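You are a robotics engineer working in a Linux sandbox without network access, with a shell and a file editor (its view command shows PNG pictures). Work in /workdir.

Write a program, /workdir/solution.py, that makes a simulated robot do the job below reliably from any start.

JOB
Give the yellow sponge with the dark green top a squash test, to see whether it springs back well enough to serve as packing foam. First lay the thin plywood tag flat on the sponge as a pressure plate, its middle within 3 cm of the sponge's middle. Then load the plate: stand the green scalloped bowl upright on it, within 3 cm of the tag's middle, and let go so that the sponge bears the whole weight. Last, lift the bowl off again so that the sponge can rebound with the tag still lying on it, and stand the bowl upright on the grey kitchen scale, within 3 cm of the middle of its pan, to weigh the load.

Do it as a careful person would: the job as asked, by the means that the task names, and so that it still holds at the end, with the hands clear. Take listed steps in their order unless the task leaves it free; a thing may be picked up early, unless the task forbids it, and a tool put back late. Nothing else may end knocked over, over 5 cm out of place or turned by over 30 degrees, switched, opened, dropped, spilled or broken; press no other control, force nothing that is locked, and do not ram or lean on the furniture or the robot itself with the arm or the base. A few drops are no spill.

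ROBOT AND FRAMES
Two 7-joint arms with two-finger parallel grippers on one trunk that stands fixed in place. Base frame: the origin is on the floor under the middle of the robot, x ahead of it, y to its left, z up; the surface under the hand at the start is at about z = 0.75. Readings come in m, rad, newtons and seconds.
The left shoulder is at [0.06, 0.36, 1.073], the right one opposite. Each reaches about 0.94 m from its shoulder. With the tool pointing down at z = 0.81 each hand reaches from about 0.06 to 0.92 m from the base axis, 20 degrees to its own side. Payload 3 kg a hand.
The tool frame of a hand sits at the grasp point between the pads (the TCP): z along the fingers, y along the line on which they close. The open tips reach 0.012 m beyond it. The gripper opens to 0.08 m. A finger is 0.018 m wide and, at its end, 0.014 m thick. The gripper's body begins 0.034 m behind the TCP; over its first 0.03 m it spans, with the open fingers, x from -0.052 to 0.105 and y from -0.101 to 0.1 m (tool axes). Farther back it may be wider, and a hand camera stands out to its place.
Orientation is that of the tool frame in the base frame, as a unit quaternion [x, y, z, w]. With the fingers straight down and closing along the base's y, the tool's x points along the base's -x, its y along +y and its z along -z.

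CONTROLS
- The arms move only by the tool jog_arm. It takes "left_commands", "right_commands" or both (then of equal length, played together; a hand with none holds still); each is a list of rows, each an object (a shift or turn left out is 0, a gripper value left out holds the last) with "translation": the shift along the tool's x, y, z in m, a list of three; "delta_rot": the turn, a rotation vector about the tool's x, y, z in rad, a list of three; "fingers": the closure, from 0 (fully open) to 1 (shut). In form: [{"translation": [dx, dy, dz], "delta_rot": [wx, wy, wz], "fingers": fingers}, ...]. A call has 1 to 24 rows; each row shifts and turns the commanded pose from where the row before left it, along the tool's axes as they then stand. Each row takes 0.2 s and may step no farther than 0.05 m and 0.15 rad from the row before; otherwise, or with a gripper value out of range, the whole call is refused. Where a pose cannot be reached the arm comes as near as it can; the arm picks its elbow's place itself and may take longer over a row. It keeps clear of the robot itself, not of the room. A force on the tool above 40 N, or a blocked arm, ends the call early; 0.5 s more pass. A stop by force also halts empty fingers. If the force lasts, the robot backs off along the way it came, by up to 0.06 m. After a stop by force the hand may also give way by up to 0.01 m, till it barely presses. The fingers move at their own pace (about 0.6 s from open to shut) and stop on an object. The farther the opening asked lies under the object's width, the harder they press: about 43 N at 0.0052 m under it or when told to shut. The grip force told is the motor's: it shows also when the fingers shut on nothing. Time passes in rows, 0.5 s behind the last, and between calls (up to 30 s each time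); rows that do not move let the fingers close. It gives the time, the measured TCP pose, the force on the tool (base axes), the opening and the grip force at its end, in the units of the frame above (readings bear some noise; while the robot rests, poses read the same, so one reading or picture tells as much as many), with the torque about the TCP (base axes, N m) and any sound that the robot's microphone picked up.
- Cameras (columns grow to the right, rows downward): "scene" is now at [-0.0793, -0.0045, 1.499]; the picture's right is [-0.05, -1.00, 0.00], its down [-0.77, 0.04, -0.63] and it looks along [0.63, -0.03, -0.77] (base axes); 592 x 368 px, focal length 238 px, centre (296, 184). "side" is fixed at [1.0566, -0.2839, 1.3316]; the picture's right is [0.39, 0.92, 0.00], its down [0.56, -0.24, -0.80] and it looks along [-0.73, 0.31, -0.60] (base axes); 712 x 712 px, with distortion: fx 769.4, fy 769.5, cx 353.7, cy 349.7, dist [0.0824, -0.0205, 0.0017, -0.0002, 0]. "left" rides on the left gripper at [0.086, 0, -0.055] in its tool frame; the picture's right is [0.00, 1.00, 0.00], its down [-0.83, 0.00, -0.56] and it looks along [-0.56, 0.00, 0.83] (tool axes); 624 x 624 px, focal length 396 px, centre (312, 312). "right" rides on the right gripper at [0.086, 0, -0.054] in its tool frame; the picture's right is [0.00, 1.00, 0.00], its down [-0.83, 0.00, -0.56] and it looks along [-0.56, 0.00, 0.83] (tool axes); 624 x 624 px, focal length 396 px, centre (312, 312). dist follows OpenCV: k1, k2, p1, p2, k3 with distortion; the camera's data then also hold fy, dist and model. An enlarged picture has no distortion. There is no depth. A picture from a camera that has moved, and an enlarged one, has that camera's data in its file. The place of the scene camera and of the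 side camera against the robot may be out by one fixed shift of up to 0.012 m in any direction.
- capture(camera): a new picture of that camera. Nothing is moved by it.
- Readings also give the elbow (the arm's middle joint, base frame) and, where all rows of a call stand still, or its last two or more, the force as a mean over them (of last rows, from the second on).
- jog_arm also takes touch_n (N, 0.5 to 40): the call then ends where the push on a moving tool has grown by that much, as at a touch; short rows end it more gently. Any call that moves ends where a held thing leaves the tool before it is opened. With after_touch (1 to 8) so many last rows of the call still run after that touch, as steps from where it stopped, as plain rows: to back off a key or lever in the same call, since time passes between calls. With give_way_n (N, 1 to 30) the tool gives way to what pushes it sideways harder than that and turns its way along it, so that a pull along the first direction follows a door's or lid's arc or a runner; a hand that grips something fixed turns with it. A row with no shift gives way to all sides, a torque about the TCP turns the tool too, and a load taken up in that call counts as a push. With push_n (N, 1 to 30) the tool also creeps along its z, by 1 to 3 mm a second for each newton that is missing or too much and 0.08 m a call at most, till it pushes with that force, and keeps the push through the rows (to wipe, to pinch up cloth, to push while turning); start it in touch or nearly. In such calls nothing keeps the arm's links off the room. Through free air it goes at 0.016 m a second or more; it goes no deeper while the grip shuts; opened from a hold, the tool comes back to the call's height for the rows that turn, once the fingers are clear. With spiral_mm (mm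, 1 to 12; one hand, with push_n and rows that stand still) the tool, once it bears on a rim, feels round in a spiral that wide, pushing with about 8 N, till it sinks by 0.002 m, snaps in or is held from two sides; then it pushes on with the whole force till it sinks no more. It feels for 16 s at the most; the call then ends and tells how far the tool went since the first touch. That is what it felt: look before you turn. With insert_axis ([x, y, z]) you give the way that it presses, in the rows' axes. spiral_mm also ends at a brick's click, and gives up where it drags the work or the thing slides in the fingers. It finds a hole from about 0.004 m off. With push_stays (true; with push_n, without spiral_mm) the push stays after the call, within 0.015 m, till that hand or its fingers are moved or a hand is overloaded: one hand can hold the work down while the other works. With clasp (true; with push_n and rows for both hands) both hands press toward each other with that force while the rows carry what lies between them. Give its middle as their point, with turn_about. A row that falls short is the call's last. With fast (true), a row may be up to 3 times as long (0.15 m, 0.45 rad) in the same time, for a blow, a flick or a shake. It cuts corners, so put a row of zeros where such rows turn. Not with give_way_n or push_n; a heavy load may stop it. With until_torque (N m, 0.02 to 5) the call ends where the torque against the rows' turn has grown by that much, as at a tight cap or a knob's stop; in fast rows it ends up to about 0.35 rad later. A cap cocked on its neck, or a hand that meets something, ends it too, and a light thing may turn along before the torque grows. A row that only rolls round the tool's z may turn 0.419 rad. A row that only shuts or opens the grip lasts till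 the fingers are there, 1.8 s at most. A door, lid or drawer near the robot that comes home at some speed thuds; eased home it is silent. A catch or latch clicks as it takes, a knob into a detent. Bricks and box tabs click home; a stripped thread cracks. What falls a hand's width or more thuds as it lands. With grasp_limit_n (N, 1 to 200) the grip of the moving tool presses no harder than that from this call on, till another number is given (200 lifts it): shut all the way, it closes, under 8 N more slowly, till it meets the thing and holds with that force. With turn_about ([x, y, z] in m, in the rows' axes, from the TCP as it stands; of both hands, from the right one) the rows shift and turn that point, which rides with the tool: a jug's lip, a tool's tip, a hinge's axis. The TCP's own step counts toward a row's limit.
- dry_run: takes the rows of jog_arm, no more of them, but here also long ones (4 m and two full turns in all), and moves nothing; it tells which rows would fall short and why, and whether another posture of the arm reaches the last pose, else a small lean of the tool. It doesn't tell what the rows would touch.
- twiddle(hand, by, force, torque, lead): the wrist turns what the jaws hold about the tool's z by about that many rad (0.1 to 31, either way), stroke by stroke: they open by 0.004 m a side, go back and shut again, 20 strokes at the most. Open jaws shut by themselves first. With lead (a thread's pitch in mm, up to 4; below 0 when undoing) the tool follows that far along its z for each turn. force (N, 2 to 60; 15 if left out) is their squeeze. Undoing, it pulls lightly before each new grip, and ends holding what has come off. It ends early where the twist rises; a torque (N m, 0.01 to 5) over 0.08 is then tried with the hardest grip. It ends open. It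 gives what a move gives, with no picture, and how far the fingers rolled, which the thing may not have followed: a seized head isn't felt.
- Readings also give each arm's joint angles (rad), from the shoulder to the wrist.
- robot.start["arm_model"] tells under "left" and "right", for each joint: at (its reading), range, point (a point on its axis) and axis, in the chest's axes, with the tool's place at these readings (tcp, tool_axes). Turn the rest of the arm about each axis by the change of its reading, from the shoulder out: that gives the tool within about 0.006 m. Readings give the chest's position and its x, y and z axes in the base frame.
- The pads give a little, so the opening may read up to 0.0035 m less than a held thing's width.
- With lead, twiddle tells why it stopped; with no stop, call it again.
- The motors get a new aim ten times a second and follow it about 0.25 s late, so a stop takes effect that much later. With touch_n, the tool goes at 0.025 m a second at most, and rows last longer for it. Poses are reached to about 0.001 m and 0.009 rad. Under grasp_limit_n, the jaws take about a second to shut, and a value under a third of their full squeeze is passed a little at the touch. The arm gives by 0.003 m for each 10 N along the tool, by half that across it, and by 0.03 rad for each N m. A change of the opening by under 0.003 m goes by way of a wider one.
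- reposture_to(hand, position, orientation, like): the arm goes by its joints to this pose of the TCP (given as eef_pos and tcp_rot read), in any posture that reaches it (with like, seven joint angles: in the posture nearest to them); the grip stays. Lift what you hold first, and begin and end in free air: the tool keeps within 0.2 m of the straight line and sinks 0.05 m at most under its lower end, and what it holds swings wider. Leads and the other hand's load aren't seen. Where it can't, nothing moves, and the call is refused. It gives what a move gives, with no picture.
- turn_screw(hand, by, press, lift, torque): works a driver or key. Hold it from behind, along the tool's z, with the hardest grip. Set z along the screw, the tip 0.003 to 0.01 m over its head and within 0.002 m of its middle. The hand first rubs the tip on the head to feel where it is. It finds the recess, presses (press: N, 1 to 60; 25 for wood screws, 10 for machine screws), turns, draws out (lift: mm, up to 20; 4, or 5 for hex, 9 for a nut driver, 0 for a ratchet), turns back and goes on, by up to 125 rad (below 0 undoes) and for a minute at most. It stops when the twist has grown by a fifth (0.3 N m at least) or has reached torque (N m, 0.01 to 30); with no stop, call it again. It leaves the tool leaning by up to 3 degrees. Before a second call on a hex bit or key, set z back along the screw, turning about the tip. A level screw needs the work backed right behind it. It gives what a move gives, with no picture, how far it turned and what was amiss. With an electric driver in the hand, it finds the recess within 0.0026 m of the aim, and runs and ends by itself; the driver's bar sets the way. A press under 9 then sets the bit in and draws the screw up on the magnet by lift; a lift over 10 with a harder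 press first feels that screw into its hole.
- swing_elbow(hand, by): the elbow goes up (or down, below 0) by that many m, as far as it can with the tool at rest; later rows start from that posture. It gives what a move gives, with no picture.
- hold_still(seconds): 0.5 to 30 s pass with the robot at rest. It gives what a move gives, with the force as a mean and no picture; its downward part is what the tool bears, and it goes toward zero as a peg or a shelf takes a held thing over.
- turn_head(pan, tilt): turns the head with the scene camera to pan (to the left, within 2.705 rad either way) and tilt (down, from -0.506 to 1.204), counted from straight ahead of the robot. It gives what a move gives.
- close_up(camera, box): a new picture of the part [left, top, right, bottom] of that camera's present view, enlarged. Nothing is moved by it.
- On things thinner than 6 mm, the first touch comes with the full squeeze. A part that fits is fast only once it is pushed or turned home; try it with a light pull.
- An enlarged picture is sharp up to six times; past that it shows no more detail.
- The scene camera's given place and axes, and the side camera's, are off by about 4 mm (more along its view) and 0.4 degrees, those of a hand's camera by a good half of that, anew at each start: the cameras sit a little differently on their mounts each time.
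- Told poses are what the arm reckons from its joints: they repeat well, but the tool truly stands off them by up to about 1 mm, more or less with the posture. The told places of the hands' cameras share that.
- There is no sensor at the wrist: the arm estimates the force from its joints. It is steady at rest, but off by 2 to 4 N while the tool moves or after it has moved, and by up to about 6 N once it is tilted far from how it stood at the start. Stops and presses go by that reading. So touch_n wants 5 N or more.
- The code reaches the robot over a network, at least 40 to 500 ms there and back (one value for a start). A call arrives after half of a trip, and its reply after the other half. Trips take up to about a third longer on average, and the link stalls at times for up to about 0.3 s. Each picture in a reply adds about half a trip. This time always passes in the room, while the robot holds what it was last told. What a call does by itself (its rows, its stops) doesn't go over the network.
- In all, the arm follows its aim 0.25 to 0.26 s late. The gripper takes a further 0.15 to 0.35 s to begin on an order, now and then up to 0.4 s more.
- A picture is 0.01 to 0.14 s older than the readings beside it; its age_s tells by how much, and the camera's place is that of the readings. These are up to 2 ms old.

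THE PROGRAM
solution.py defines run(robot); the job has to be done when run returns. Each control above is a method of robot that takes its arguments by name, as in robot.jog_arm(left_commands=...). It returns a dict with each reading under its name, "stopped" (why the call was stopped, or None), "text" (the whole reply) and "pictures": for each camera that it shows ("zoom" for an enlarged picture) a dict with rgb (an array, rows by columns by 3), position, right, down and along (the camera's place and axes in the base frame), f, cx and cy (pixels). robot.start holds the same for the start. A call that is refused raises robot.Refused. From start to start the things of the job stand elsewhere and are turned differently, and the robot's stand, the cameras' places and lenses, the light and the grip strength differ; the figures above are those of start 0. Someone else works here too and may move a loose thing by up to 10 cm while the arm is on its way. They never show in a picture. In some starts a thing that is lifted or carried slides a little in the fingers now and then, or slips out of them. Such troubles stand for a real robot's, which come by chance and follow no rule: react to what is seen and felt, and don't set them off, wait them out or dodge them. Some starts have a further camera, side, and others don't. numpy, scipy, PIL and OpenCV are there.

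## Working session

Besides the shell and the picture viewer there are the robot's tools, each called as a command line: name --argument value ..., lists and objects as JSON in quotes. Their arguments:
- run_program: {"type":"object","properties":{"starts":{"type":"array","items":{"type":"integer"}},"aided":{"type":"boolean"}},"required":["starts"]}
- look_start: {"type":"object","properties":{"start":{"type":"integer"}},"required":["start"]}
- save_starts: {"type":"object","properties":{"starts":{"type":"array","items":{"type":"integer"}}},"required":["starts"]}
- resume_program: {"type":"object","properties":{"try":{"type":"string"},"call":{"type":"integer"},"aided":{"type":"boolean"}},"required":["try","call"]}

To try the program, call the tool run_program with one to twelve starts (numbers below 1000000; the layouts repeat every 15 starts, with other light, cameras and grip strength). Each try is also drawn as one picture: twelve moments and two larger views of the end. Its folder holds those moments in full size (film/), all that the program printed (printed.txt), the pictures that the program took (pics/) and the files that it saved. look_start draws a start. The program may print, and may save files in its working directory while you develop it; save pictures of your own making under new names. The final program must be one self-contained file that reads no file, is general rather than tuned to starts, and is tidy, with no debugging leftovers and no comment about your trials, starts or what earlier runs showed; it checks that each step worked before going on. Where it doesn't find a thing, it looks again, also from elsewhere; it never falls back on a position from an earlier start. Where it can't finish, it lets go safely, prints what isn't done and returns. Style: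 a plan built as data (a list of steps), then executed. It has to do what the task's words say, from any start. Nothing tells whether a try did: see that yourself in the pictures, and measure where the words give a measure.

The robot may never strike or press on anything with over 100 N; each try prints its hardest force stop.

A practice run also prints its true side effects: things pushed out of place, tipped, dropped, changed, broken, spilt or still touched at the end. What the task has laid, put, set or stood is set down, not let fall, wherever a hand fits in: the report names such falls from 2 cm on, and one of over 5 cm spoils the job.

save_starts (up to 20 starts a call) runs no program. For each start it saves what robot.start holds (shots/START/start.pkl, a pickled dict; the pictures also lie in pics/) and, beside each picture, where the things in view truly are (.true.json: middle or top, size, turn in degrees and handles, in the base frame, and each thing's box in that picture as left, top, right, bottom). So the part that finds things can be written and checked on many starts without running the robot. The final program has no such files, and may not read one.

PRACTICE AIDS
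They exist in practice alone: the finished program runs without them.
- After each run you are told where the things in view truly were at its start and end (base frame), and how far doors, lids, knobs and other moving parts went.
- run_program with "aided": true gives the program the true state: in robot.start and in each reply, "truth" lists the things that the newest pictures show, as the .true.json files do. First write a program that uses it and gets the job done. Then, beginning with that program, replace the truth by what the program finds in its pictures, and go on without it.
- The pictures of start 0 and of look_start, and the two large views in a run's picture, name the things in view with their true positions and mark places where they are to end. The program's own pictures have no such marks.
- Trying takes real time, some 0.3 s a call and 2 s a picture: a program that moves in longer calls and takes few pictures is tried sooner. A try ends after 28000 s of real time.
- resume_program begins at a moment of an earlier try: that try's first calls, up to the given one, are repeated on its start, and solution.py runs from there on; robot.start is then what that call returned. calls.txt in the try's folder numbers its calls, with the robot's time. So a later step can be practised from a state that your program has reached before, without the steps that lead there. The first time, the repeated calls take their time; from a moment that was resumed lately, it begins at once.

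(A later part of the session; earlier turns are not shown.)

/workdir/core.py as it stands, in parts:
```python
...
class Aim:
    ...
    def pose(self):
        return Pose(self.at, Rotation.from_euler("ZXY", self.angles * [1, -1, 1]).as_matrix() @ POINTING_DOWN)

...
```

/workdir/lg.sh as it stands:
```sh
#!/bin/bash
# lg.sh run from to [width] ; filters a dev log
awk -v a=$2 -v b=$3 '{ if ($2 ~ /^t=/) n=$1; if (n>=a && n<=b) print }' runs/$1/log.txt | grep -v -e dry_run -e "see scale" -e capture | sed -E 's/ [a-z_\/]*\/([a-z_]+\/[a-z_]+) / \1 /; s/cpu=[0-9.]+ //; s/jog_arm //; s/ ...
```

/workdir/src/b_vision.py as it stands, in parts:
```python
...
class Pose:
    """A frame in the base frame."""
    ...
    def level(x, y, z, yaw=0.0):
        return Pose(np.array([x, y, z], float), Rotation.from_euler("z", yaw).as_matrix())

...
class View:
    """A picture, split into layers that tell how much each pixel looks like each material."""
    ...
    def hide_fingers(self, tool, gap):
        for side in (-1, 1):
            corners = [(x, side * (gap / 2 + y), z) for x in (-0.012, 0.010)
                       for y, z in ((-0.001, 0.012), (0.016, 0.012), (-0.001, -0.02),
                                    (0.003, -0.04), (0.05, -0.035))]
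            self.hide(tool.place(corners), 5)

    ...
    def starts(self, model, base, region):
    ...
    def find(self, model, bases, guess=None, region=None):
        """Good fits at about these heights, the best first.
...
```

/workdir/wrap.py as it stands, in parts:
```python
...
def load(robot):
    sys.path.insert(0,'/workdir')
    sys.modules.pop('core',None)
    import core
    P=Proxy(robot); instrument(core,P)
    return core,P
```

run_program --starts '[4,6,10,2]' --aided true

```text
start 4: the program ran to its end; ended at 112 s after 89 calls; force stops 0; side effects: none; picture: runs/016_start4/film.png
truly, at the start (base frame, m): plywood gift tag middle [0.468, -0.002, 0.751], turned 90.0 degrees; sponge middle [0.333, -0.056, 0.766]; green scalloped bowl middle [0.601, 0.213, 0.775], turned 102.0 degrees; kitchen scale pan top [0.568, -0.15, 0.768], turned -90.0 degrees; green bead strand middle [0.696, -0.182, 0.758]; green bead strand middle [0.707, -0.199, 0.756]; kitchen scale middle [0.55, -0.15, 0.759], turned -90.0 degrees; measuring jug middle [0.6, -0.39, 0.822], turned -70.0 degrees; peach bead strand middle [0.706, -0.102, 0.759]; peach bead strand middle [0.708, -0.091, 0.757]; peach bead strand middle [0.713, -0.085, 0.757]; peach bead strand middle [0.722, -0.08, 0.757]; kitchen scale tare button middle [0.464, -0.205, 0.769], slid to -0.0 (shut 0.0, open 0.002); tweezer arm middle [0.793, -0.091, 0.78], turned to -0.0 degrees (shut 0.0, open 8.0); jelly heart bead middle [0.761, -0.1, 0.756], turned 132.0 degrees; jelly heart bead middle [0.761, -0.093, 0.756], turned -161.0 degrees
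truly, at the end (base frame, m): plywood gift tag middle [0.333, -0.055, 0.784], turned 114.0 degrees; sponge middle [0.333, -0.056, 0.766]; green scalloped bowl middle [0.601, 0.213, 0.775], turned 102.0 degrees; kitchen scale pan top [0.568, -0.15, 0.768], turned -90.0 degrees; toggles drawer middle [0.339, -0.449, 0.884], slid to 0.0 (shut 0.0, open 0.11); glue remover spray trigger middle [0.294, -0.33, 0.93], turned to -0.0 degrees (shut 0.0, open 20.0); steel hoops drawer middle [0.339, -0.556, 0.884], slid to 0.0 (shut 0.0, open 0.11); wood beads drawer middle [0.339, -0.449, 0.828], slid to 0.0 (shut 0.0, open 0.11); jewellery box lid middle [0.355, 0.41, 0.806], turned to -0.0 degrees (shut 0.0, open 100.0); measuring jug middle [0.6, -0.39, 0.822], turned -70.0 degrees; glue remover spray middle [0.32, -0.315, 0.862], turned 30.0 degrees; findings chest middle [0.335, -0.61, 0.837], turned 90.0 degrees; repairs drawer middle [0.339, -0.449, 0.772], slid to 0.0 (shut 0.0, open 0.11); blue bead strand middle [0.531, 0.477, 0.76]; walnut jewellery box middle [0.355, 0.41, 0.775], turned 90.0 degrees; pink bead strand middle [0.523, 0.332, 0.759]
truly, parts that move: kitchen scale tare button slides from 0 (shut) to 2 (open) mm: -0 at the start, -0 to -0 on the way, -0 at the end; tweezer arm turns from 0 (shut) to 8 (open) degrees: -0 at the start, -0 to -0 on the way, -0 at the end; toggles drawer slides from 0 (shut) to 110 (open) mm: 0 at the start, 0 to 0 on the way, 0 at the end; glue remover spray trigger turns from 0 (shut) to 20 (open) degrees: -0 at the start, -0 to -0 on the way, -0 at the end; wood beads drawer slides from 0 (shut) to 110 (open) mm: 0 at the start, 0 to 0 on the way, 0 at the end; jewellery box lid turns from 0 (shut) to 100 (open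) degrees: -0 at the start, -0 to -0 on the way, -0 at the end; repairs drawer slides from 0 (shut) to 110 (open) mm: 0 at the start, 0 to 0 on the way, 0 at the end; steel hoops drawer slides from 0 (shut) to 110 (open) mm: 0 at the start, 0 to 0 on the way, 0 at the end
DROP -0.064 -0.021 -> tilt 29 sponge [0.333, -0.056, 0.766]
t=29 tag slipped out of the fingers
DROP -0.072 0.011 -> tilt 24 sponge [0.333, -0.056, 0.766]
t=47 tag slipped out of the fingers
DROP -0.034 0.040 -> tilt 180 sponge [0.333, -0.056, 0.766]
t=66 tag slipped out of the fingers
t=70 slide

start 6: the program ran to its end; ended at 284 s after 128 calls; force stops 0; side effects: none; picture: runs/016_start6/film.png
truly, at the start (base frame, m): plywood gift tag middle [0.495, -0.009, 0.751], turned 90.0 degrees; sponge middle [0.359, -0.106, 0.766]; green scalloped bowl middle [0.606, 0.15, 0.775], turned -117.0 degrees; kitchen scale pan top [0.568, -0.2, 0.768], turned -90.0 degrees; measuring jug middle [0.6, -0.44, 0.822], turned -70.0 degrees; kitchen scale middle [0.55, -0.2, 0.759], turned -90.0 degrees; green bead strand middle [0.696, -0.232, 0.758]; kitchen scale tare button middle [0.464, -0.255, 0.769], slid to -0.0 (shut 0.0, open 0.002); green bead strand middle [0.707, -0.249, 0.756]; pink bead strand middle [0.523, 0.282, 0.759]; rose pearl strand middle [0.764, 0.197, 0.759]; peach bead strand middle [0.706, -0.152, 0.759]; ash gem box middle [0.611, 0.36, 0.769], turned 91.0 degrees; glue remover spray trigger middle [0.294, -0.38, 0.93], turned to -0.0 degrees (shut 0.0, open 20.0); peach bead strand middle [0.708, -0.141, 0.757]; amber bead strand middle [0.784, 0.262, 0.76]
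truly, at the end (base frame, m): plywood gift tag middle [0.395, -0.147, 0.751], turned 174.0 degrees; sponge middle [0.369, -0.087, 0.766]; green scalloped bowl middle [0.606, 0.15, 0.775], turned -117.0 degrees; kitchen scale pan top [0.568, -0.2, 0.768], turned -90.0 degrees; glue remover spray trigger middle [0.294, -0.38, 0.93], turned to -0.0 degrees (shut 0.0, open 20.0); toggles drawer middle [0.339, -0.499, 0.884], slid to 0.0 (shut 0.0, open 0.11); steel hoops drawer middle [0.339, -0.606, 0.884], slid to 0.0 (shut 0.0, open 0.11); wood beads drawer middle [0.339, -0.499, 0.828], slid to 0.0 (shut 0.0, open 0.11); glue remover spray middle [0.32, -0.365, 0.862], turned 30.0 degrees; measuring jug middle [0.6, -0.44, 0.822], turned -70.0 degrees; jewellery box lid middle [0.355, 0.36, 0.806], turned to -0.0 degrees (shut 0.0, open 100.0); blue bead strand middle [0.531, 0.427, 0.76]; walnut jewellery box middle [0.355, 0.36, 0.775], turned 90.0 degrees; ink pad middle [0.475, 0.545, 0.758], turned 90.0 degrees; findings chest middle [0.335, -0.66, 0.837], turned 90.0 degrees; rubber stamp middle [0.59, 0.545, 0.784], turned 95.0 degrees
truly, parts that move: kitchen scale tare button slides from 0 (shut) to 2 (open) mm: -0 at the start, -0 to -0 on the way, -0 at the end; glue remover spray trigger turns from 0 (shut) to 20 (open) degrees: -0 at the start, -0 to -0 on the way, -0 at the end; jewellery box lid turns from 0 (shut) to 100 (open) degrees: -0 at the start, -0 to -0 on the way, -0 at the end; toggles drawer slides from 0 (shut) to 110 (open) mm: 0 at the start, 0 to 0 on the way, 0 at the end; steel hoops drawer slides from 0 (shut) to 110 (open) mm: 0 at the start, 0 to 0 on the way, 0 at the end; wood beads drawer slides from 0 (shut) to 110 (open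) mm: 0 at the start, 0 to 0 on the way, 0 at the end
DROP 0.019 0.034 -> tilt 58 sponge [0.359, -0.106, 0.766]
t=38 tag slipped out of the fingers
t=42 push
t=74 tag wasn't where it had been
t=82 push
t=103 push
t=123 push
t=137 push
t=168 tag wasn't where it had been
t=176 push
t=198 slide
t=204 tag has moved
t=212 slide
t=219 tag has moved
t=227 slide
t=233 tag has moved
t=241 slide
t=247 tag has moved
t=255 slide
t=261 tag has moved
t=269 slide
t=276 tag has moved
t=284 not done: lay the tag on the sponge

start 10: the program ran to its end; ended at 505 s after 257 calls; force stops 0; side effects: scale tare was pressed out of turn; ply tag doesn't lie flat; picture: runs/016_start10/film.png
truly, at the start (base frame, m): plywood gift tag middle [0.488, 0.076, 0.751], turned 90.0 degrees; sponge middle [0.466, -0.088, 0.766]; green scalloped bowl middle [0.665, 0.195, 0.775], turned 119.0 degrees; kitchen scale pan top [0.668, -0.1, 0.768], turned -90.0 degrees; glue remover spray trigger middle [0.394, -0.28, 0.93], turned to -0.0 degrees (shut 0.0, open 20.0); measuring jug middle [0.7, -0.34, 0.822], turned -70.0 degrees; toggles drawer middle [0.439, -0.399, 0.884], slid to 0.0 (shut 0.0, open 0.11); glue remover spray middle [0.42, -0.265, 0.862], turned 30.0 degrees; wood beads drawer middle [0.439, -0.399, 0.828], slid to 0.0 (shut 0.0, open 0.11); kitchen scale tare button middle [0.564, -0.155, 0.769], slid to -0.0 (shut 0.0, open 0.002); steel hoops drawer middle [0.439, -0.506, 0.884], slid to 0.0 (shut 0.0, open 0.11); pink bead strand middle [0.623, 0.382, 0.759]; repairs drawer middle [0.439, -0.399, 0.772], slid to 0.0 (shut 0.0, open 0.11); kitchen scale middle [0.65, -0.1, 0.759], turned -90.0 degrees; brass wire drawer middle [0.439, -0.506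, 0.828], slid to 0.0 (shut 0.0, open 0.11); beaded wire bangle middle [0.48, 0.29, 0.753], turned 90.0 degrees
truly, at the end (base frame, m): plywood gift tag middle [0.537, -0.102, 0.779], turned 16.0 degrees; sponge middle [0.469, -0.091, 0.766]; green scalloped bowl middle [0.665, 0.195, 0.775], turned 119.0 degrees; kitchen scale pan top [0.672, -0.102, 0.768], turned -89.0 degrees; toggles drawer middle [0.439, -0.399, 0.884], slid to 0.0 (shut 0.0, open 0.11); steel hoops drawer middle [0.439, -0.506, 0.884], slid to 0.0 (shut 0.0, open 0.11); glue remover spray trigger middle [0.394, -0.28, 0.93], turned to -0.0 degrees (shut 0.0, open 20.0); wood beads drawer middle [0.439, -0.399, 0.828], slid to 0.0 (shut 0.0, open 0.11); brass wire drawer middle [0.439, -0.506, 0.828], slid to 0.0 (shut 0.0, open 0.11); findings chest middle [0.435, -0.56, 0.837], turned 90.0 degrees; jewellery box lid middle [0.455, 0.46, 0.806], turned to -0.0 degrees (shut 0.0, open 100.0); glue remover spray middle [0.42, -0.265, 0.862], turned 30.0 degrees; repairs drawer middle [0.439, -0.399, 0.772], slid to 0.0 (shut 0.0, open 0.11); walnut jewellery box middle [0.455, 0.46, 0.775], turned 90.0 degrees; tags drawer middle [0.439, -0.506, 0.772], slid to 0.0 (shut 0.0, open 0.11); beaded wire bangle middle [0.48, 0.29, 0.753], turned 90.0 degrees
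truly, parts that move: glue remover spray trigger turns from 0 (shut) to 20 (open) degrees: -0 at the start, -0 to -0 on the way, -0 at the end; toggles drawer slides from 0 (shut) to 110 (open) mm: 0 at the start, 0 to 0 on the way, 0 at the end; wood beads drawer slides from 0 (shut) to 110 (open) mm: 0 at the start, 0 to 0 on the way, 0 at the end; kitchen scale tare button slides from 0 (shut) to 2 (open) mm: -0 at the start, -0 to 1.6 on the way, -0 at the end; steel hoops drawer slides from 0 (shut) to 110 (open) mm: 0 at the start, 0 to 0 on the way, 0 at the end; repairs drawer slides from 0 (shut) to 110 (open) mm: 0 at the start, 0 to 0 on the way, 0 at the end; brass wire drawer slides from 0 (shut) to 110 (open) mm: 0 at the start, 0 to 0 on the way, 0 at the end; jewellery box lid turns from 0 (shut) to 100 (open) degrees: -0 at the start, -0 to -0 on the way, -0 at the end
t=32 tag slipped out of the fingers
DROP 0.062 0.005 -> tilt 13 sponge [0.466, -0.088, 0.766]
t=58 tag slipped out of the fingers
DROP 0.062 -0.022 -> tilt 13 sponge [0.466, -0.088, 0.766]
t=82 tag slipped out of the fingers
t=86 push
t=100 push
t=118 push
t=140 tag offers no grip
t=145 push
t=164 push
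t=179 push
t=195 push
t=209 push
t=223 tag offers no grip
t=228 push
t=241 push
t=254 push
t=270 push
t=285 push
t=297 tag offers no grip
t=300 push
t=316 push
t=332 push
t=348 push
t=364 push
t=375 tag offers no grip
t=384 push
t=402 push
t=418 push
t=430 tag offers no grip
t=434 push
t=447 push
t=460 push
t=473 push
t=486 push
t=497 tag offers no grip
t=505 not done: lay the tag on the sponge

start 2: the program ran to its end; ended at 146 s after 101 calls; force stops 0; side effects: none; picture: runs/016_start2/film.png
truly, at the start (base frame, m): plywood gift tag middle [0.525, 0.049, 0.751], turned 90.0 degrees; sponge middle [0.376, 0.085, 0.766]; green scalloped bowl middle [0.623, 0.219, 0.775], turned 18.0 degrees; kitchen scale pan top [0.618, -0.1, 0.768], turned -90.0 degrees; measuring jug middle [0.65, -0.34, 0.822], turned -70.0 degrees; kitchen scale tare button middle [0.514, -0.155, 0.769], slid to -0.0 (shut 0.0, open 0.002); glue remover spray trigger middle [0.344, -0.28, 0.93], turned to -0.0 degrees (shut 0.0, open 20.0); kitchen scale middle [0.6, -0.1, 0.759], turned -90.0 degrees; glue remover spray middle [0.37, -0.265, 0.862], turned 30.0 degrees; beaded wire bangle middle [0.43, 0.29, 0.753], turned 90.0 degrees; jewellery box lid middle [0.405, 0.46, 0.806], turned to -0.0 degrees (shut 0.0, open 100.0); pink bead strand middle [0.573, 0.382, 0.759]; green bead strand middle [0.746, -0.132, 0.758]; green bead strand middle [0.757, -0.149, 0.756]; walnut jewellery box middle [0.405, 0.46, 0.775], turned 90.0 degrees; peach bead strand middle [0.756, -0.052, 0.759]
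truly, at the end (base frame, m): plywood gift tag middle [0.379, 0.093, 0.784], turned 83.0 degrees; sponge middle [0.378, 0.091, 0.766]; green scalloped bowl middle [0.623, 0.219, 0.775], turned 18.0 degrees; kitchen scale pan top [0.618, -0.1, 0.768], turned -90.0 degrees; toggles drawer middle [0.389, -0.399, 0.884], slid to 0.0 (shut 0.0, open 0.11); steel hoops drawer middle [0.389, -0.506, 0.884], slid to 0.0 (shut 0.0, open 0.11); glue remover spray trigger middle [0.344, -0.28, 0.93], turned to -0.0 degrees (shut 0.0, open 20.0); star charms drawer middle [0.389, -0.614, 0.884], slid to 0.0 (shut 0.0, open 0.11); findings chest middle [0.385, -0.56, 0.837], turned 90.0 degrees; jewellery box lid middle [0.405, 0.46, 0.806], turned to -0.0 degrees (shut 0.0, open 100.0); glue remover spray middle [0.37, -0.265, 0.862], turned 30.0 degrees; repairs drawer middle [0.389, -0.399, 0.772], slid to 0.0 (shut 0.0, open 0.11); walnut jewellery box middle [0.405, 0.46, 0.775], turned 90.0 degrees; measuring jug middle [0.65, -0.34, 0.822], turned -70.0 degrees; pink bead strand middle [0.573, 0.382, 0.759]; blue bead strand middle [0.581, 0.527, 0.76]
truly, parts that move: kitchen scale tare button slides from 0 (shut) to 2 (open) mm: -0 at the start, -0 to -0 on the way, -0 at the end; glue remover spray trigger turns from 0 (shut) to 20 (open) degrees: -0 at the start, -0 to -0 on the way, -0 at the end; jewellery box lid turns from 0 (shut) to 100 (open) degrees: -0 at the start, -0 to -0 on the way, -0 at the end; repairs drawer slides from 0 (shut) to 110 (open) mm: 0 at the start, 0 to 0 on the way, 0 at the end; toggles drawer slides from 0 (shut) to 110 (open) mm: 0 at the start, 0 to 0 on the way, 0 at the end; steel hoops drawer slides from 0 (shut) to 110 (open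) mm: 0 at the start, 0 to 0 on the way, 0 at the end; star charms drawer slides from 0 (shut) to 110 (open) mm: 0 at the start, 0 to 0 on the way, 0 at the end
DROP 0.013 0.042 -> tilt 45 sponge [0.377, 0.085, 0.766]
t=30 tag slipped out of the fingers
t=33 push
DROP -0.070 0.008 -> tilt 26 sponge [0.377, 0.087, 0.766]
t=75 tag slipped out of the fingers
DROP 0.029 0.038 -> tilt 44 sponge [0.377, 0.088, 0.766]
t=95 tag slipped out of the fingers
t=99 push
```

```bash
cd /workdir; grep -n "see sponge" runs/015_start4/log.txt | sed -n 1,30p | cut -c1-100 | awk 'NR%3==0'; ./lg.sh 016_start6 22 112 150 | grep -v "see bowl\|see sponge\|turn_he\|close_u\|park\|draw_back\|choose\|free_tag/move" | cut -c1-140
```

```text
31:      see sponge True [0.3372, -0.0545, 0.75] yaw 114 tilt 0 err 4.4
82:      see sponge True [0.3348, -0.0595, 0.75] yaw 114 tilt 0 err 4.0
125:      see sponge True [0.332, -0.0538, 0.75] yaw 114 tilt 0 err 2.4
 24 travel/move l[.3036, -.0961, .8935] yaw=-42 .0719 Fz=-2.2 | tag [.311, -.116, .772] 139.0 58 |onge [.359, -.106, .766] 
 see tag True [.3135, -.1173, .7715] yaw 139 tilt 56 err 2.8
## push
 26 travel/move l[.255, -.0756, .896] yaw=-133 .0000 Fz=.3 | tag [.311, -.116, .772] 139.0 58 |onge [.359, -.106, .766] 
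 28 free_tag/feel l[.2551, -.0759, .7673] yaw=-133 .0000 Fz=1.1 | tag [.311, -.116, .772] 139.0 58 |onge [.359, -.106, .766] 
 29 free_tag/feel l[.3196, -.1351, .7671] yaw=-133 .0000 Fz=.7 | tag [.37, -.163, .768] 147.0 46 |onge [.371, -.108, .766] 
 32 travel/move l[.3778, -.1762, .8937] yaw=-41 .0722 Fz=.8 | tag [.369, -.163, .768] 146.0 46 |onge [.371, -.108, .766] 
 see tag False
 see tag True [.3807, -.1615, .75] yaw 147 tilt 0 err 11.8
## setback: the tag wasn't where it had been
 39 travel/move l[.4008, -.1736, .8918] yaw=-33 .0722 Fz=.2 | tag [.369, -.163, .768] 146.0 46 |onge [.371, -.108, .766] 
 see tag True [.3725, -.1637, .7675] yaw 147 tilt 46 err 3.6
## push
 41 travel/move l[.3091, -.1317, .8967] yaw=-124 .0000 Fz=-.3 | tag [.369, -.163, .768] 146.0 46 |onge [.371, -.108, .766] 
 43 free_tag/feel l[.3086, -.132, .7656] yaw=-124 .0000 Fz=.7 | tag [.369, -.163, .768] 146.0 46 |onge [.371, -.108, .766] 
 44 free_tag/feel l[.3614, -.168, .7653] yaw=-124 .0000 Fz=.1 | tag [.407, -.2, .762] 145.0 13 |onge [.374, -.108, .766] 
 47 travel/move l[.4039, -.1846, .8922] yaw=-33 .0716 Fz=.0 | tag [.407, -.2, .762] 145.0 13 |onge [.374, -.108, .766] 
 see tag True [.4104, -.2021, .7601] yaw 145 tilt 12 err 4.0
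## push
 49 travel/move l[.3937, -.2709, .8964] yaw=-96 .0000 Fz=1.1 | tag [.407, -.2, .762] 145.0 13 |onge [.374, -.108, .766] 
 51 free_tag/feel l[.395, -.2713, .766] yaw=-96 .0000 Fz=.5 | tag [.407, -.2, .762] 145.0 13 |onge [.374, -.108, .766] 
 52 free_tag/feel l[.4008, -.2063, .7661] yaw=-96 .0000 Fz=-.2 | tag [.402, -.173, .761] 175.0 13 |onge [.373, -.103, .766] 
 55 travel/move l[.4151, -.1527, .8929] yaw=-35 .0719 Fz=.9 | tag [.402, -.173, .761] 175.0 13 |onge [.373, -.103, .766] 
 see tag True [.4021, -.1746, .767] yaw 177 tilt 21 err 1.6
## push
 57 travel/move l[.4356, -.239, .8959] yaw=-56 .0000 Fz=.9 | tag [.402, -.173, .761] 175.0 13 |onge [.373, -.103, .766] 
 59 free_tag/feel l[.4349, -.2398, .7801] yaw=-56 .0000 Fz=3.1 | tag [.402, -.173, .761] 175.0 13 |onge [.373, -.103, .766] STOP changed
 62 travel/move l[.3598, -.1119, .892] yaw=-3 .0722 Fz=-1.2 | tag [.402, -.173, .761] 175.0 13 |onge [.373, -.103, .766] 
 see tag True [.3976, -.1705, .7718] yaw -179 tilt 27 err 5.1
## push
 64 travel/move l[.4089, -.2338, .8988] yaw=-72 .0000 Fz=1.1 | tag [.402, -.173, .761] 175.0 13 |onge [.373, -.103, .766] 
 66 free_tag/feel l[.409, -.2314, .7676] yaw=-71 .0000 Fz=1.0 | tag [.402, -.173, .761] 175.0 13 |onge [.373, -.103, .766] 
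 67 free_tag/feel l[.3881, -.173, .7688] yaw=-71 .0000 Fz=-.4 | tag [.395, -.147, .751] 174.0 0 |onge [.369, -.087, .766] 
 70 travel/move l[.3696, -.1228, .8938] yaw=1 .0722 Fz=.3 | tag [.395, -.147, .751] 174.0 0 |onge [.369, -.087, .766] 
 see tag False
 see tag True [.3928, -.1424, .75] yaw 175 tilt 0 err 5.1
## setback: the tag wasn't where it had been
 78 travel/move l[.4206, -.1444, .8908] yaw=-5 .0722 Fz=.9 | tag [.395, -.147, .751] 174.0 0 |onge [.369, -.087, .766] 
 79 travel/move l[.4173, -.1447, .8924] yaw=-5 .0722 Fz=.6 | tag [.395, -.147, .751] 174.0 0 |onge [.369, -.087, .766] 
 see tag True [.3933, -.1461, .7606] yaw 172 tilt 14 err 1.9
## push
 81 travel/move l[.3984, -.2009, .8963] yaw=-93 .0000 Fz=.3 | tag [.395, -.147, .751] 174.0 0 |onge [.369, -.087, .766] 
 83 free_tag/feel l[.3991, -.202, .7659] yaw=-93 .0000 Fz=1.2 | tag [.395, -.147, .751] 174.0 0 |onge [.369, -.087, .766] 
 84 free_tag/feel l[.4031, -.1376, .7656] yaw=-94 .0000 Fz=3.0 | tag [.395, -.147, .751] 174.0 0 |onge [.369, -.087, .766] 
 87 travel/move l[.3851, -.0949, .8922] yaw=172 .0722 Fz=-1.2 | tag [.395, -.147, .751] 174.0 0 |onge [.369, -.087, .766] 
 see tag True [.3872, -.1464, .75] yaw -3 tilt 0 err 7.8
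## slide
 89 travel/move l[.3869, -.1467, .8948] yaw=-93 .0000 Fz=-.5 | tag [.395, -.147, .751] 174.0 0 |onge [.369, -.087, .766] 
 see tag False
## setback: the tag has moved
 94 travel/move l[.4106, -.1483, .893] yaw=176 .0716 Fz=-.3 | tag [.395, -.147, .751] 174.0 0 |onge [.369, -.087, .766] 
 see tag True [.3855, -.1493, .75] yaw -1 tilt 0 err 9.7 BIG
## slide
 96 travel/move l[.3855, -.1496, .8942] yaw=-90 .0000 Fz=.7 | tag [.395, -.147, .751] 174.0 0 |onge [.369, -.087, .766] 
 see tag False
## setback: the tag has moved
101 travel/move l[.4097, -.1501, .8931] yaw=179 .0722 Fz=-1.4 | tag [.395, -.147, .751] 174.0 0 |onge [.369, -.087, .766] 
 see tag True [.3849, -.1476, .75] yaw -5 tilt 0 err 10.1 BIG
## slide
103 travel/move l[.3854, -.1473, .8951] yaw=-94 .0000 Fz=.7 | tag [.395, -.147, .751] 174.0 0 |onge [.369, -.087, .766] 
 see tag False
## setback: the tag has moved
108 travel/move l[.4088, -.15, .8924] yaw=176 .0719 Fz=-.5 | tag [.395, -.147, .751] 174.0 0 |onge [.369, -.087, .766] 
 see tag True [.3859, -.1493, .75] yaw -0 tilt 0 err 9.4 BIG
## slide
110 travel/move l[.3855, -.1485, .8955] yaw=-90 .0000 Fz=-.5 | tag [.395, -.147, .751] 174.0 0 |onge [.369, -.087, .766] 
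 see tag False
## setback: the tag has moved
```

```bash
cd /workdir && cat > v/show.py <<'E'
import sys; sys.path.insert(0,'/workdir')
import pickle,numpy as np,core,cv2
from scipy.spatial.transform import Rotation as Ro
run=sys.argv[1]; layer=sys.argv[2]; top=[];bot=[]
for n in sys.argv[3:]:
    d=pickle.load(open(f'runs/{run}/{int(n):03d}.pkl','rb')); k=list(d['pictures'])[0]; l=d['last']
    v=core.View(d['pictures'][k])
    if k!='zoom': v.hide_fingers(core.Pose(np.array(l[k+'_eef_pos']),Ro.from_quat(l[k+'_tcp_rot']).as_matrix()),l[k+'_finger_gap'])
    r=lambda a:cv2.resize(a,(360,360),interpolation=cv2.INTER_AREA)
    top.append(r(d['pictures'][k]['rgb'][...,::-1]))
    bot.append(r((np.dstack([1-v.layers['seen'],v.layers[layer],v.layers['glaze']])*255).astype(np.uint8)))
cv2.imwrite('v/a.png',np.vstack([np.hstack(top),np.hstack(bot)]))
E
python3 v/show.py 016_start6 wood 33 71 88 91
```

```text
(no output)
```

View /workdir/v/a.png

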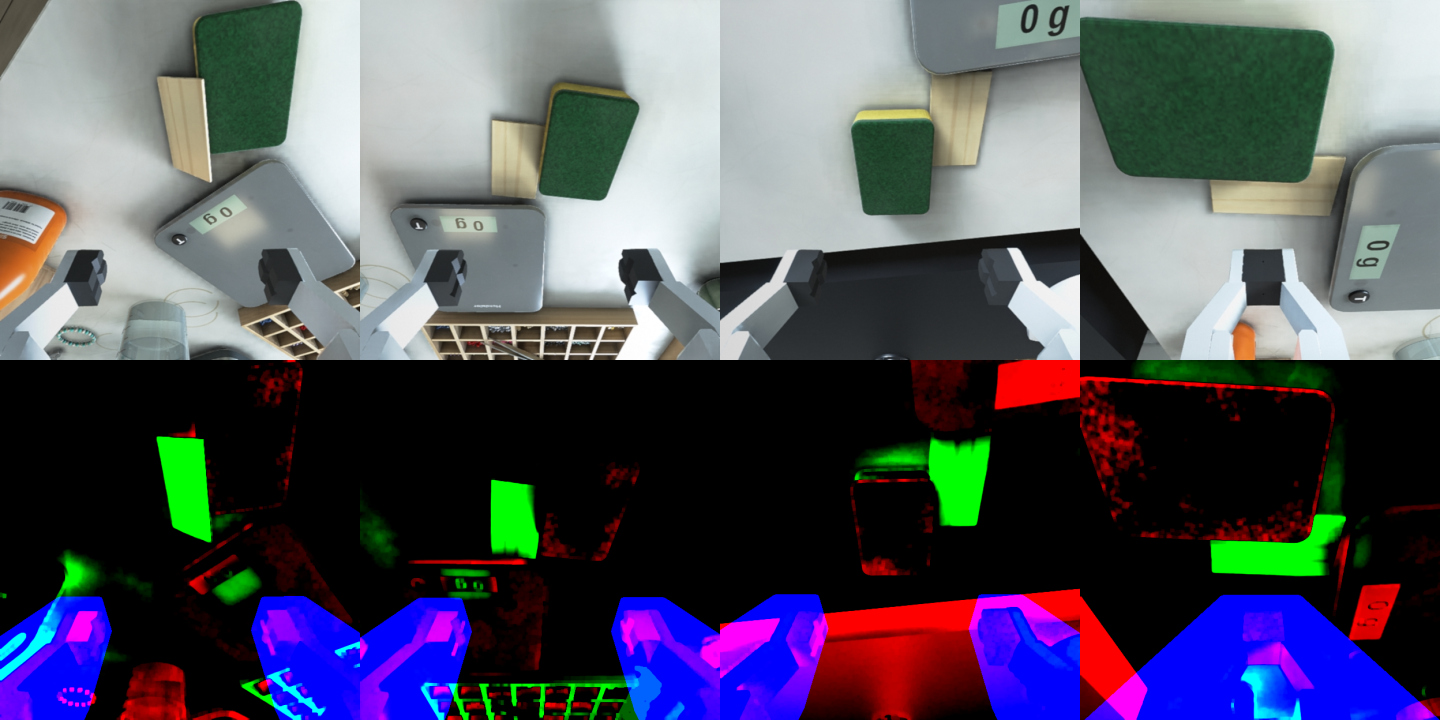

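```bash
cd /workdir && python3 v/dbg.py 016_start6 33 0.369 -0.163 | head -24
```

```text
start [ 0.376 -0.168  0.75 ] 135
    (0, 0) [ 0.381 -0.172  0.71 ] t31 v1.00 s0.75 h0.16
    (0.8, 0) [ 0.376 -0.167  0.748] t46 v1.00 s0.78 h0.22
    (-0.8, 0) [ 0.373 -0.165  0.765] t46 v1.00 s1.00 h0.29
    (0, 0.55) [ 0.379 -0.169  0.729] t41 v1.00 s0.80 h0.23
    (0, -0.55) [ 0.38  -0.17   0.708] t24 v1.00 s0.82 h0.19
start [ 0.416 -0.18   0.75 ] 165
    (0, 0) [ 0.415 -0.179  0.741] t11 v1.00 s0.14 h0.01
    (0.8, 0) [ 0.403 -0.184  0.747] t43 v1.00 s0.51 h0.04
    (-0.8, 0) [ 0.401 -0.184  0.736] t42 v1.00 s0.78 h0.13
    (0, 0.55) [ 0.414 -0.194  0.741] t50 v0.99 s0.38 h0.01
    (0, -0.55) [ 0.416 -0.175  0.747] t33 v1.00 s0.34 h0.02
start [ 0.26  -0.108  0.75 ] 45
    (0, 0) [ 0.26  -0.108  0.75 ] t0 v0.00 s0.00 h0.00
    (0.8, 0) [ 0.26  -0.108  0.75 ] t46 v0.00 s0.00 h0.00
    (-0.8, 0) [ 0.26  -0.108  0.75 ] t46 v0.00 s0.00 h0.00
    (0, 0.55) [ 0.26  -0.108  0.75 ] t32 v0.00 s0.00 h0.00
    (0, -0.55) [ 0.26  -0.108  0.75 ] t32 v0.00 s0.00 h0.00
start [ 0.376 -0.16   0.768] 150
    (0, 0) [ 0.38  -0.17   0.733] t36 v1.00 s0.76 h0.13
    (0.8, 0) [ 0.374 -0.165  0.768] t51 v1.00 s0.78 h0.22
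    (-0.8, 0) [ 0.373 -0.165  0.765] t46 v1.00 s1.00 h0.29
    (0, 0.55) [ 0.376 -0.161  0.752] t43 v1.00 s0.46 h0.16
    (0, -0.55) [ 0.383 -0.173  0.698] t15 v0.99 s0.72 h0.09
```

```bash
cd /workdir && cat > v/d3.py <<'E'
import sys; sys.path.insert(0,'/workdir')
import pickle,numpy as np,core
from scipy.spatial.transform import Rotation as Ro
d=pickle.load(open('runs/016_start6/033.pkl','rb')); k='left'; l=d['last']
v=core.View(d['pictures'][k]); v.hide_fingers(core.Pose(np.array(l[k+'_eef_pos']),Ro.from_quat(l[k+'_tcp_rot']).as_matrix()),l[k+'_finger_gap'])
g=core.Pose.level(.369,-.168,.75,np.radians(139))
dist=np.linalg.norm(core.GRID-g.at[:2],axis=2)
for r in (0.13,0.35):
  print(r,[(s.at.round(3).tolist(),round(np.degrees(s.yaw))) for s in v.starts(core.TAG,.75,dist<r)])
  for m in v.find(core.TAG,core.BASES[core.TAG],g,dist<r)[:4]: print('  ',m.pose.at.round(3),'t%.0f v%.2f s%.2f h%.2f'%(np.degrees(m.pose.tilt),m.in_view,m.support,m.hold))
E
python3 v/d3.py; sed -n '/^ 32 /,/^ 35 /p' runs/016_start6/log.txt | cut -c1-130
```

```text
0.13 [([0.376, -0.168, 0.75], 135), ([0.416, -0.18, 0.75], 165), ([0.26, -0.108, 0.75], 45)]
   [ 0.373 -0.165  0.765] t46 v1.00 s1.00 h0.29
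   [ 0.373 -0.165  0.765] t46 v1.00 s1.00 h0.29
   [ 0.373 -0.165  0.765] t46 v1.00 s1.00 h0.29
   [ 0.373 -0.166  0.763] t48 v1.00 s0.96 h0.29
0.35 [([0.376, -0.168, 0.75], 135), ([0.384, -0.344, 0.75], 120), ([0.416, -0.18, 0.75], 165)]
   [ 0.704 -0.276  0.786] t3 v0.46 s0.95 h0.08
   [ 0.706 -0.27   0.777] t6 v0.41 s0.82 h0.07
 32 t=  65.2 cpu=0.01 jog_arm transfer/approach/travel/move l[0.3778, -0.1762, 0.8937] yaw=-41 gap=0.0722 Fz=0.8 | tag [0.369, -0.
 33 t=  65.2 cpu=0.00 capture transfer/approach/look l[0.3778, -0.1762, 0.8937] yaw=-41 gap=0.0722 Fz=0.8 | tag [0.369, -0.163, 0.
      see scale True [0.5519, -0.2023, 0.75] yaw 0 tilt 0 err 3.0
      see sponge True [0.3719, -0.1104, 0.75] yaw 146 tilt 0 err 2.6
      see tag False
 34 t=  72.2 cpu=0.34 jog_arm transfer/approach/search/overview/clear_hands/park/move l[0.4607, 0.4398, 1.1273] yaw=-0 gap=0.0722 
 35 t=  73.7 cpu=0.00 turn_he transfer/approach/search/overview l[0.4607, 0.4397, 1.1273] yaw=-0 gap=0.0722 Fz=1.4 | tag [0.369, -
```

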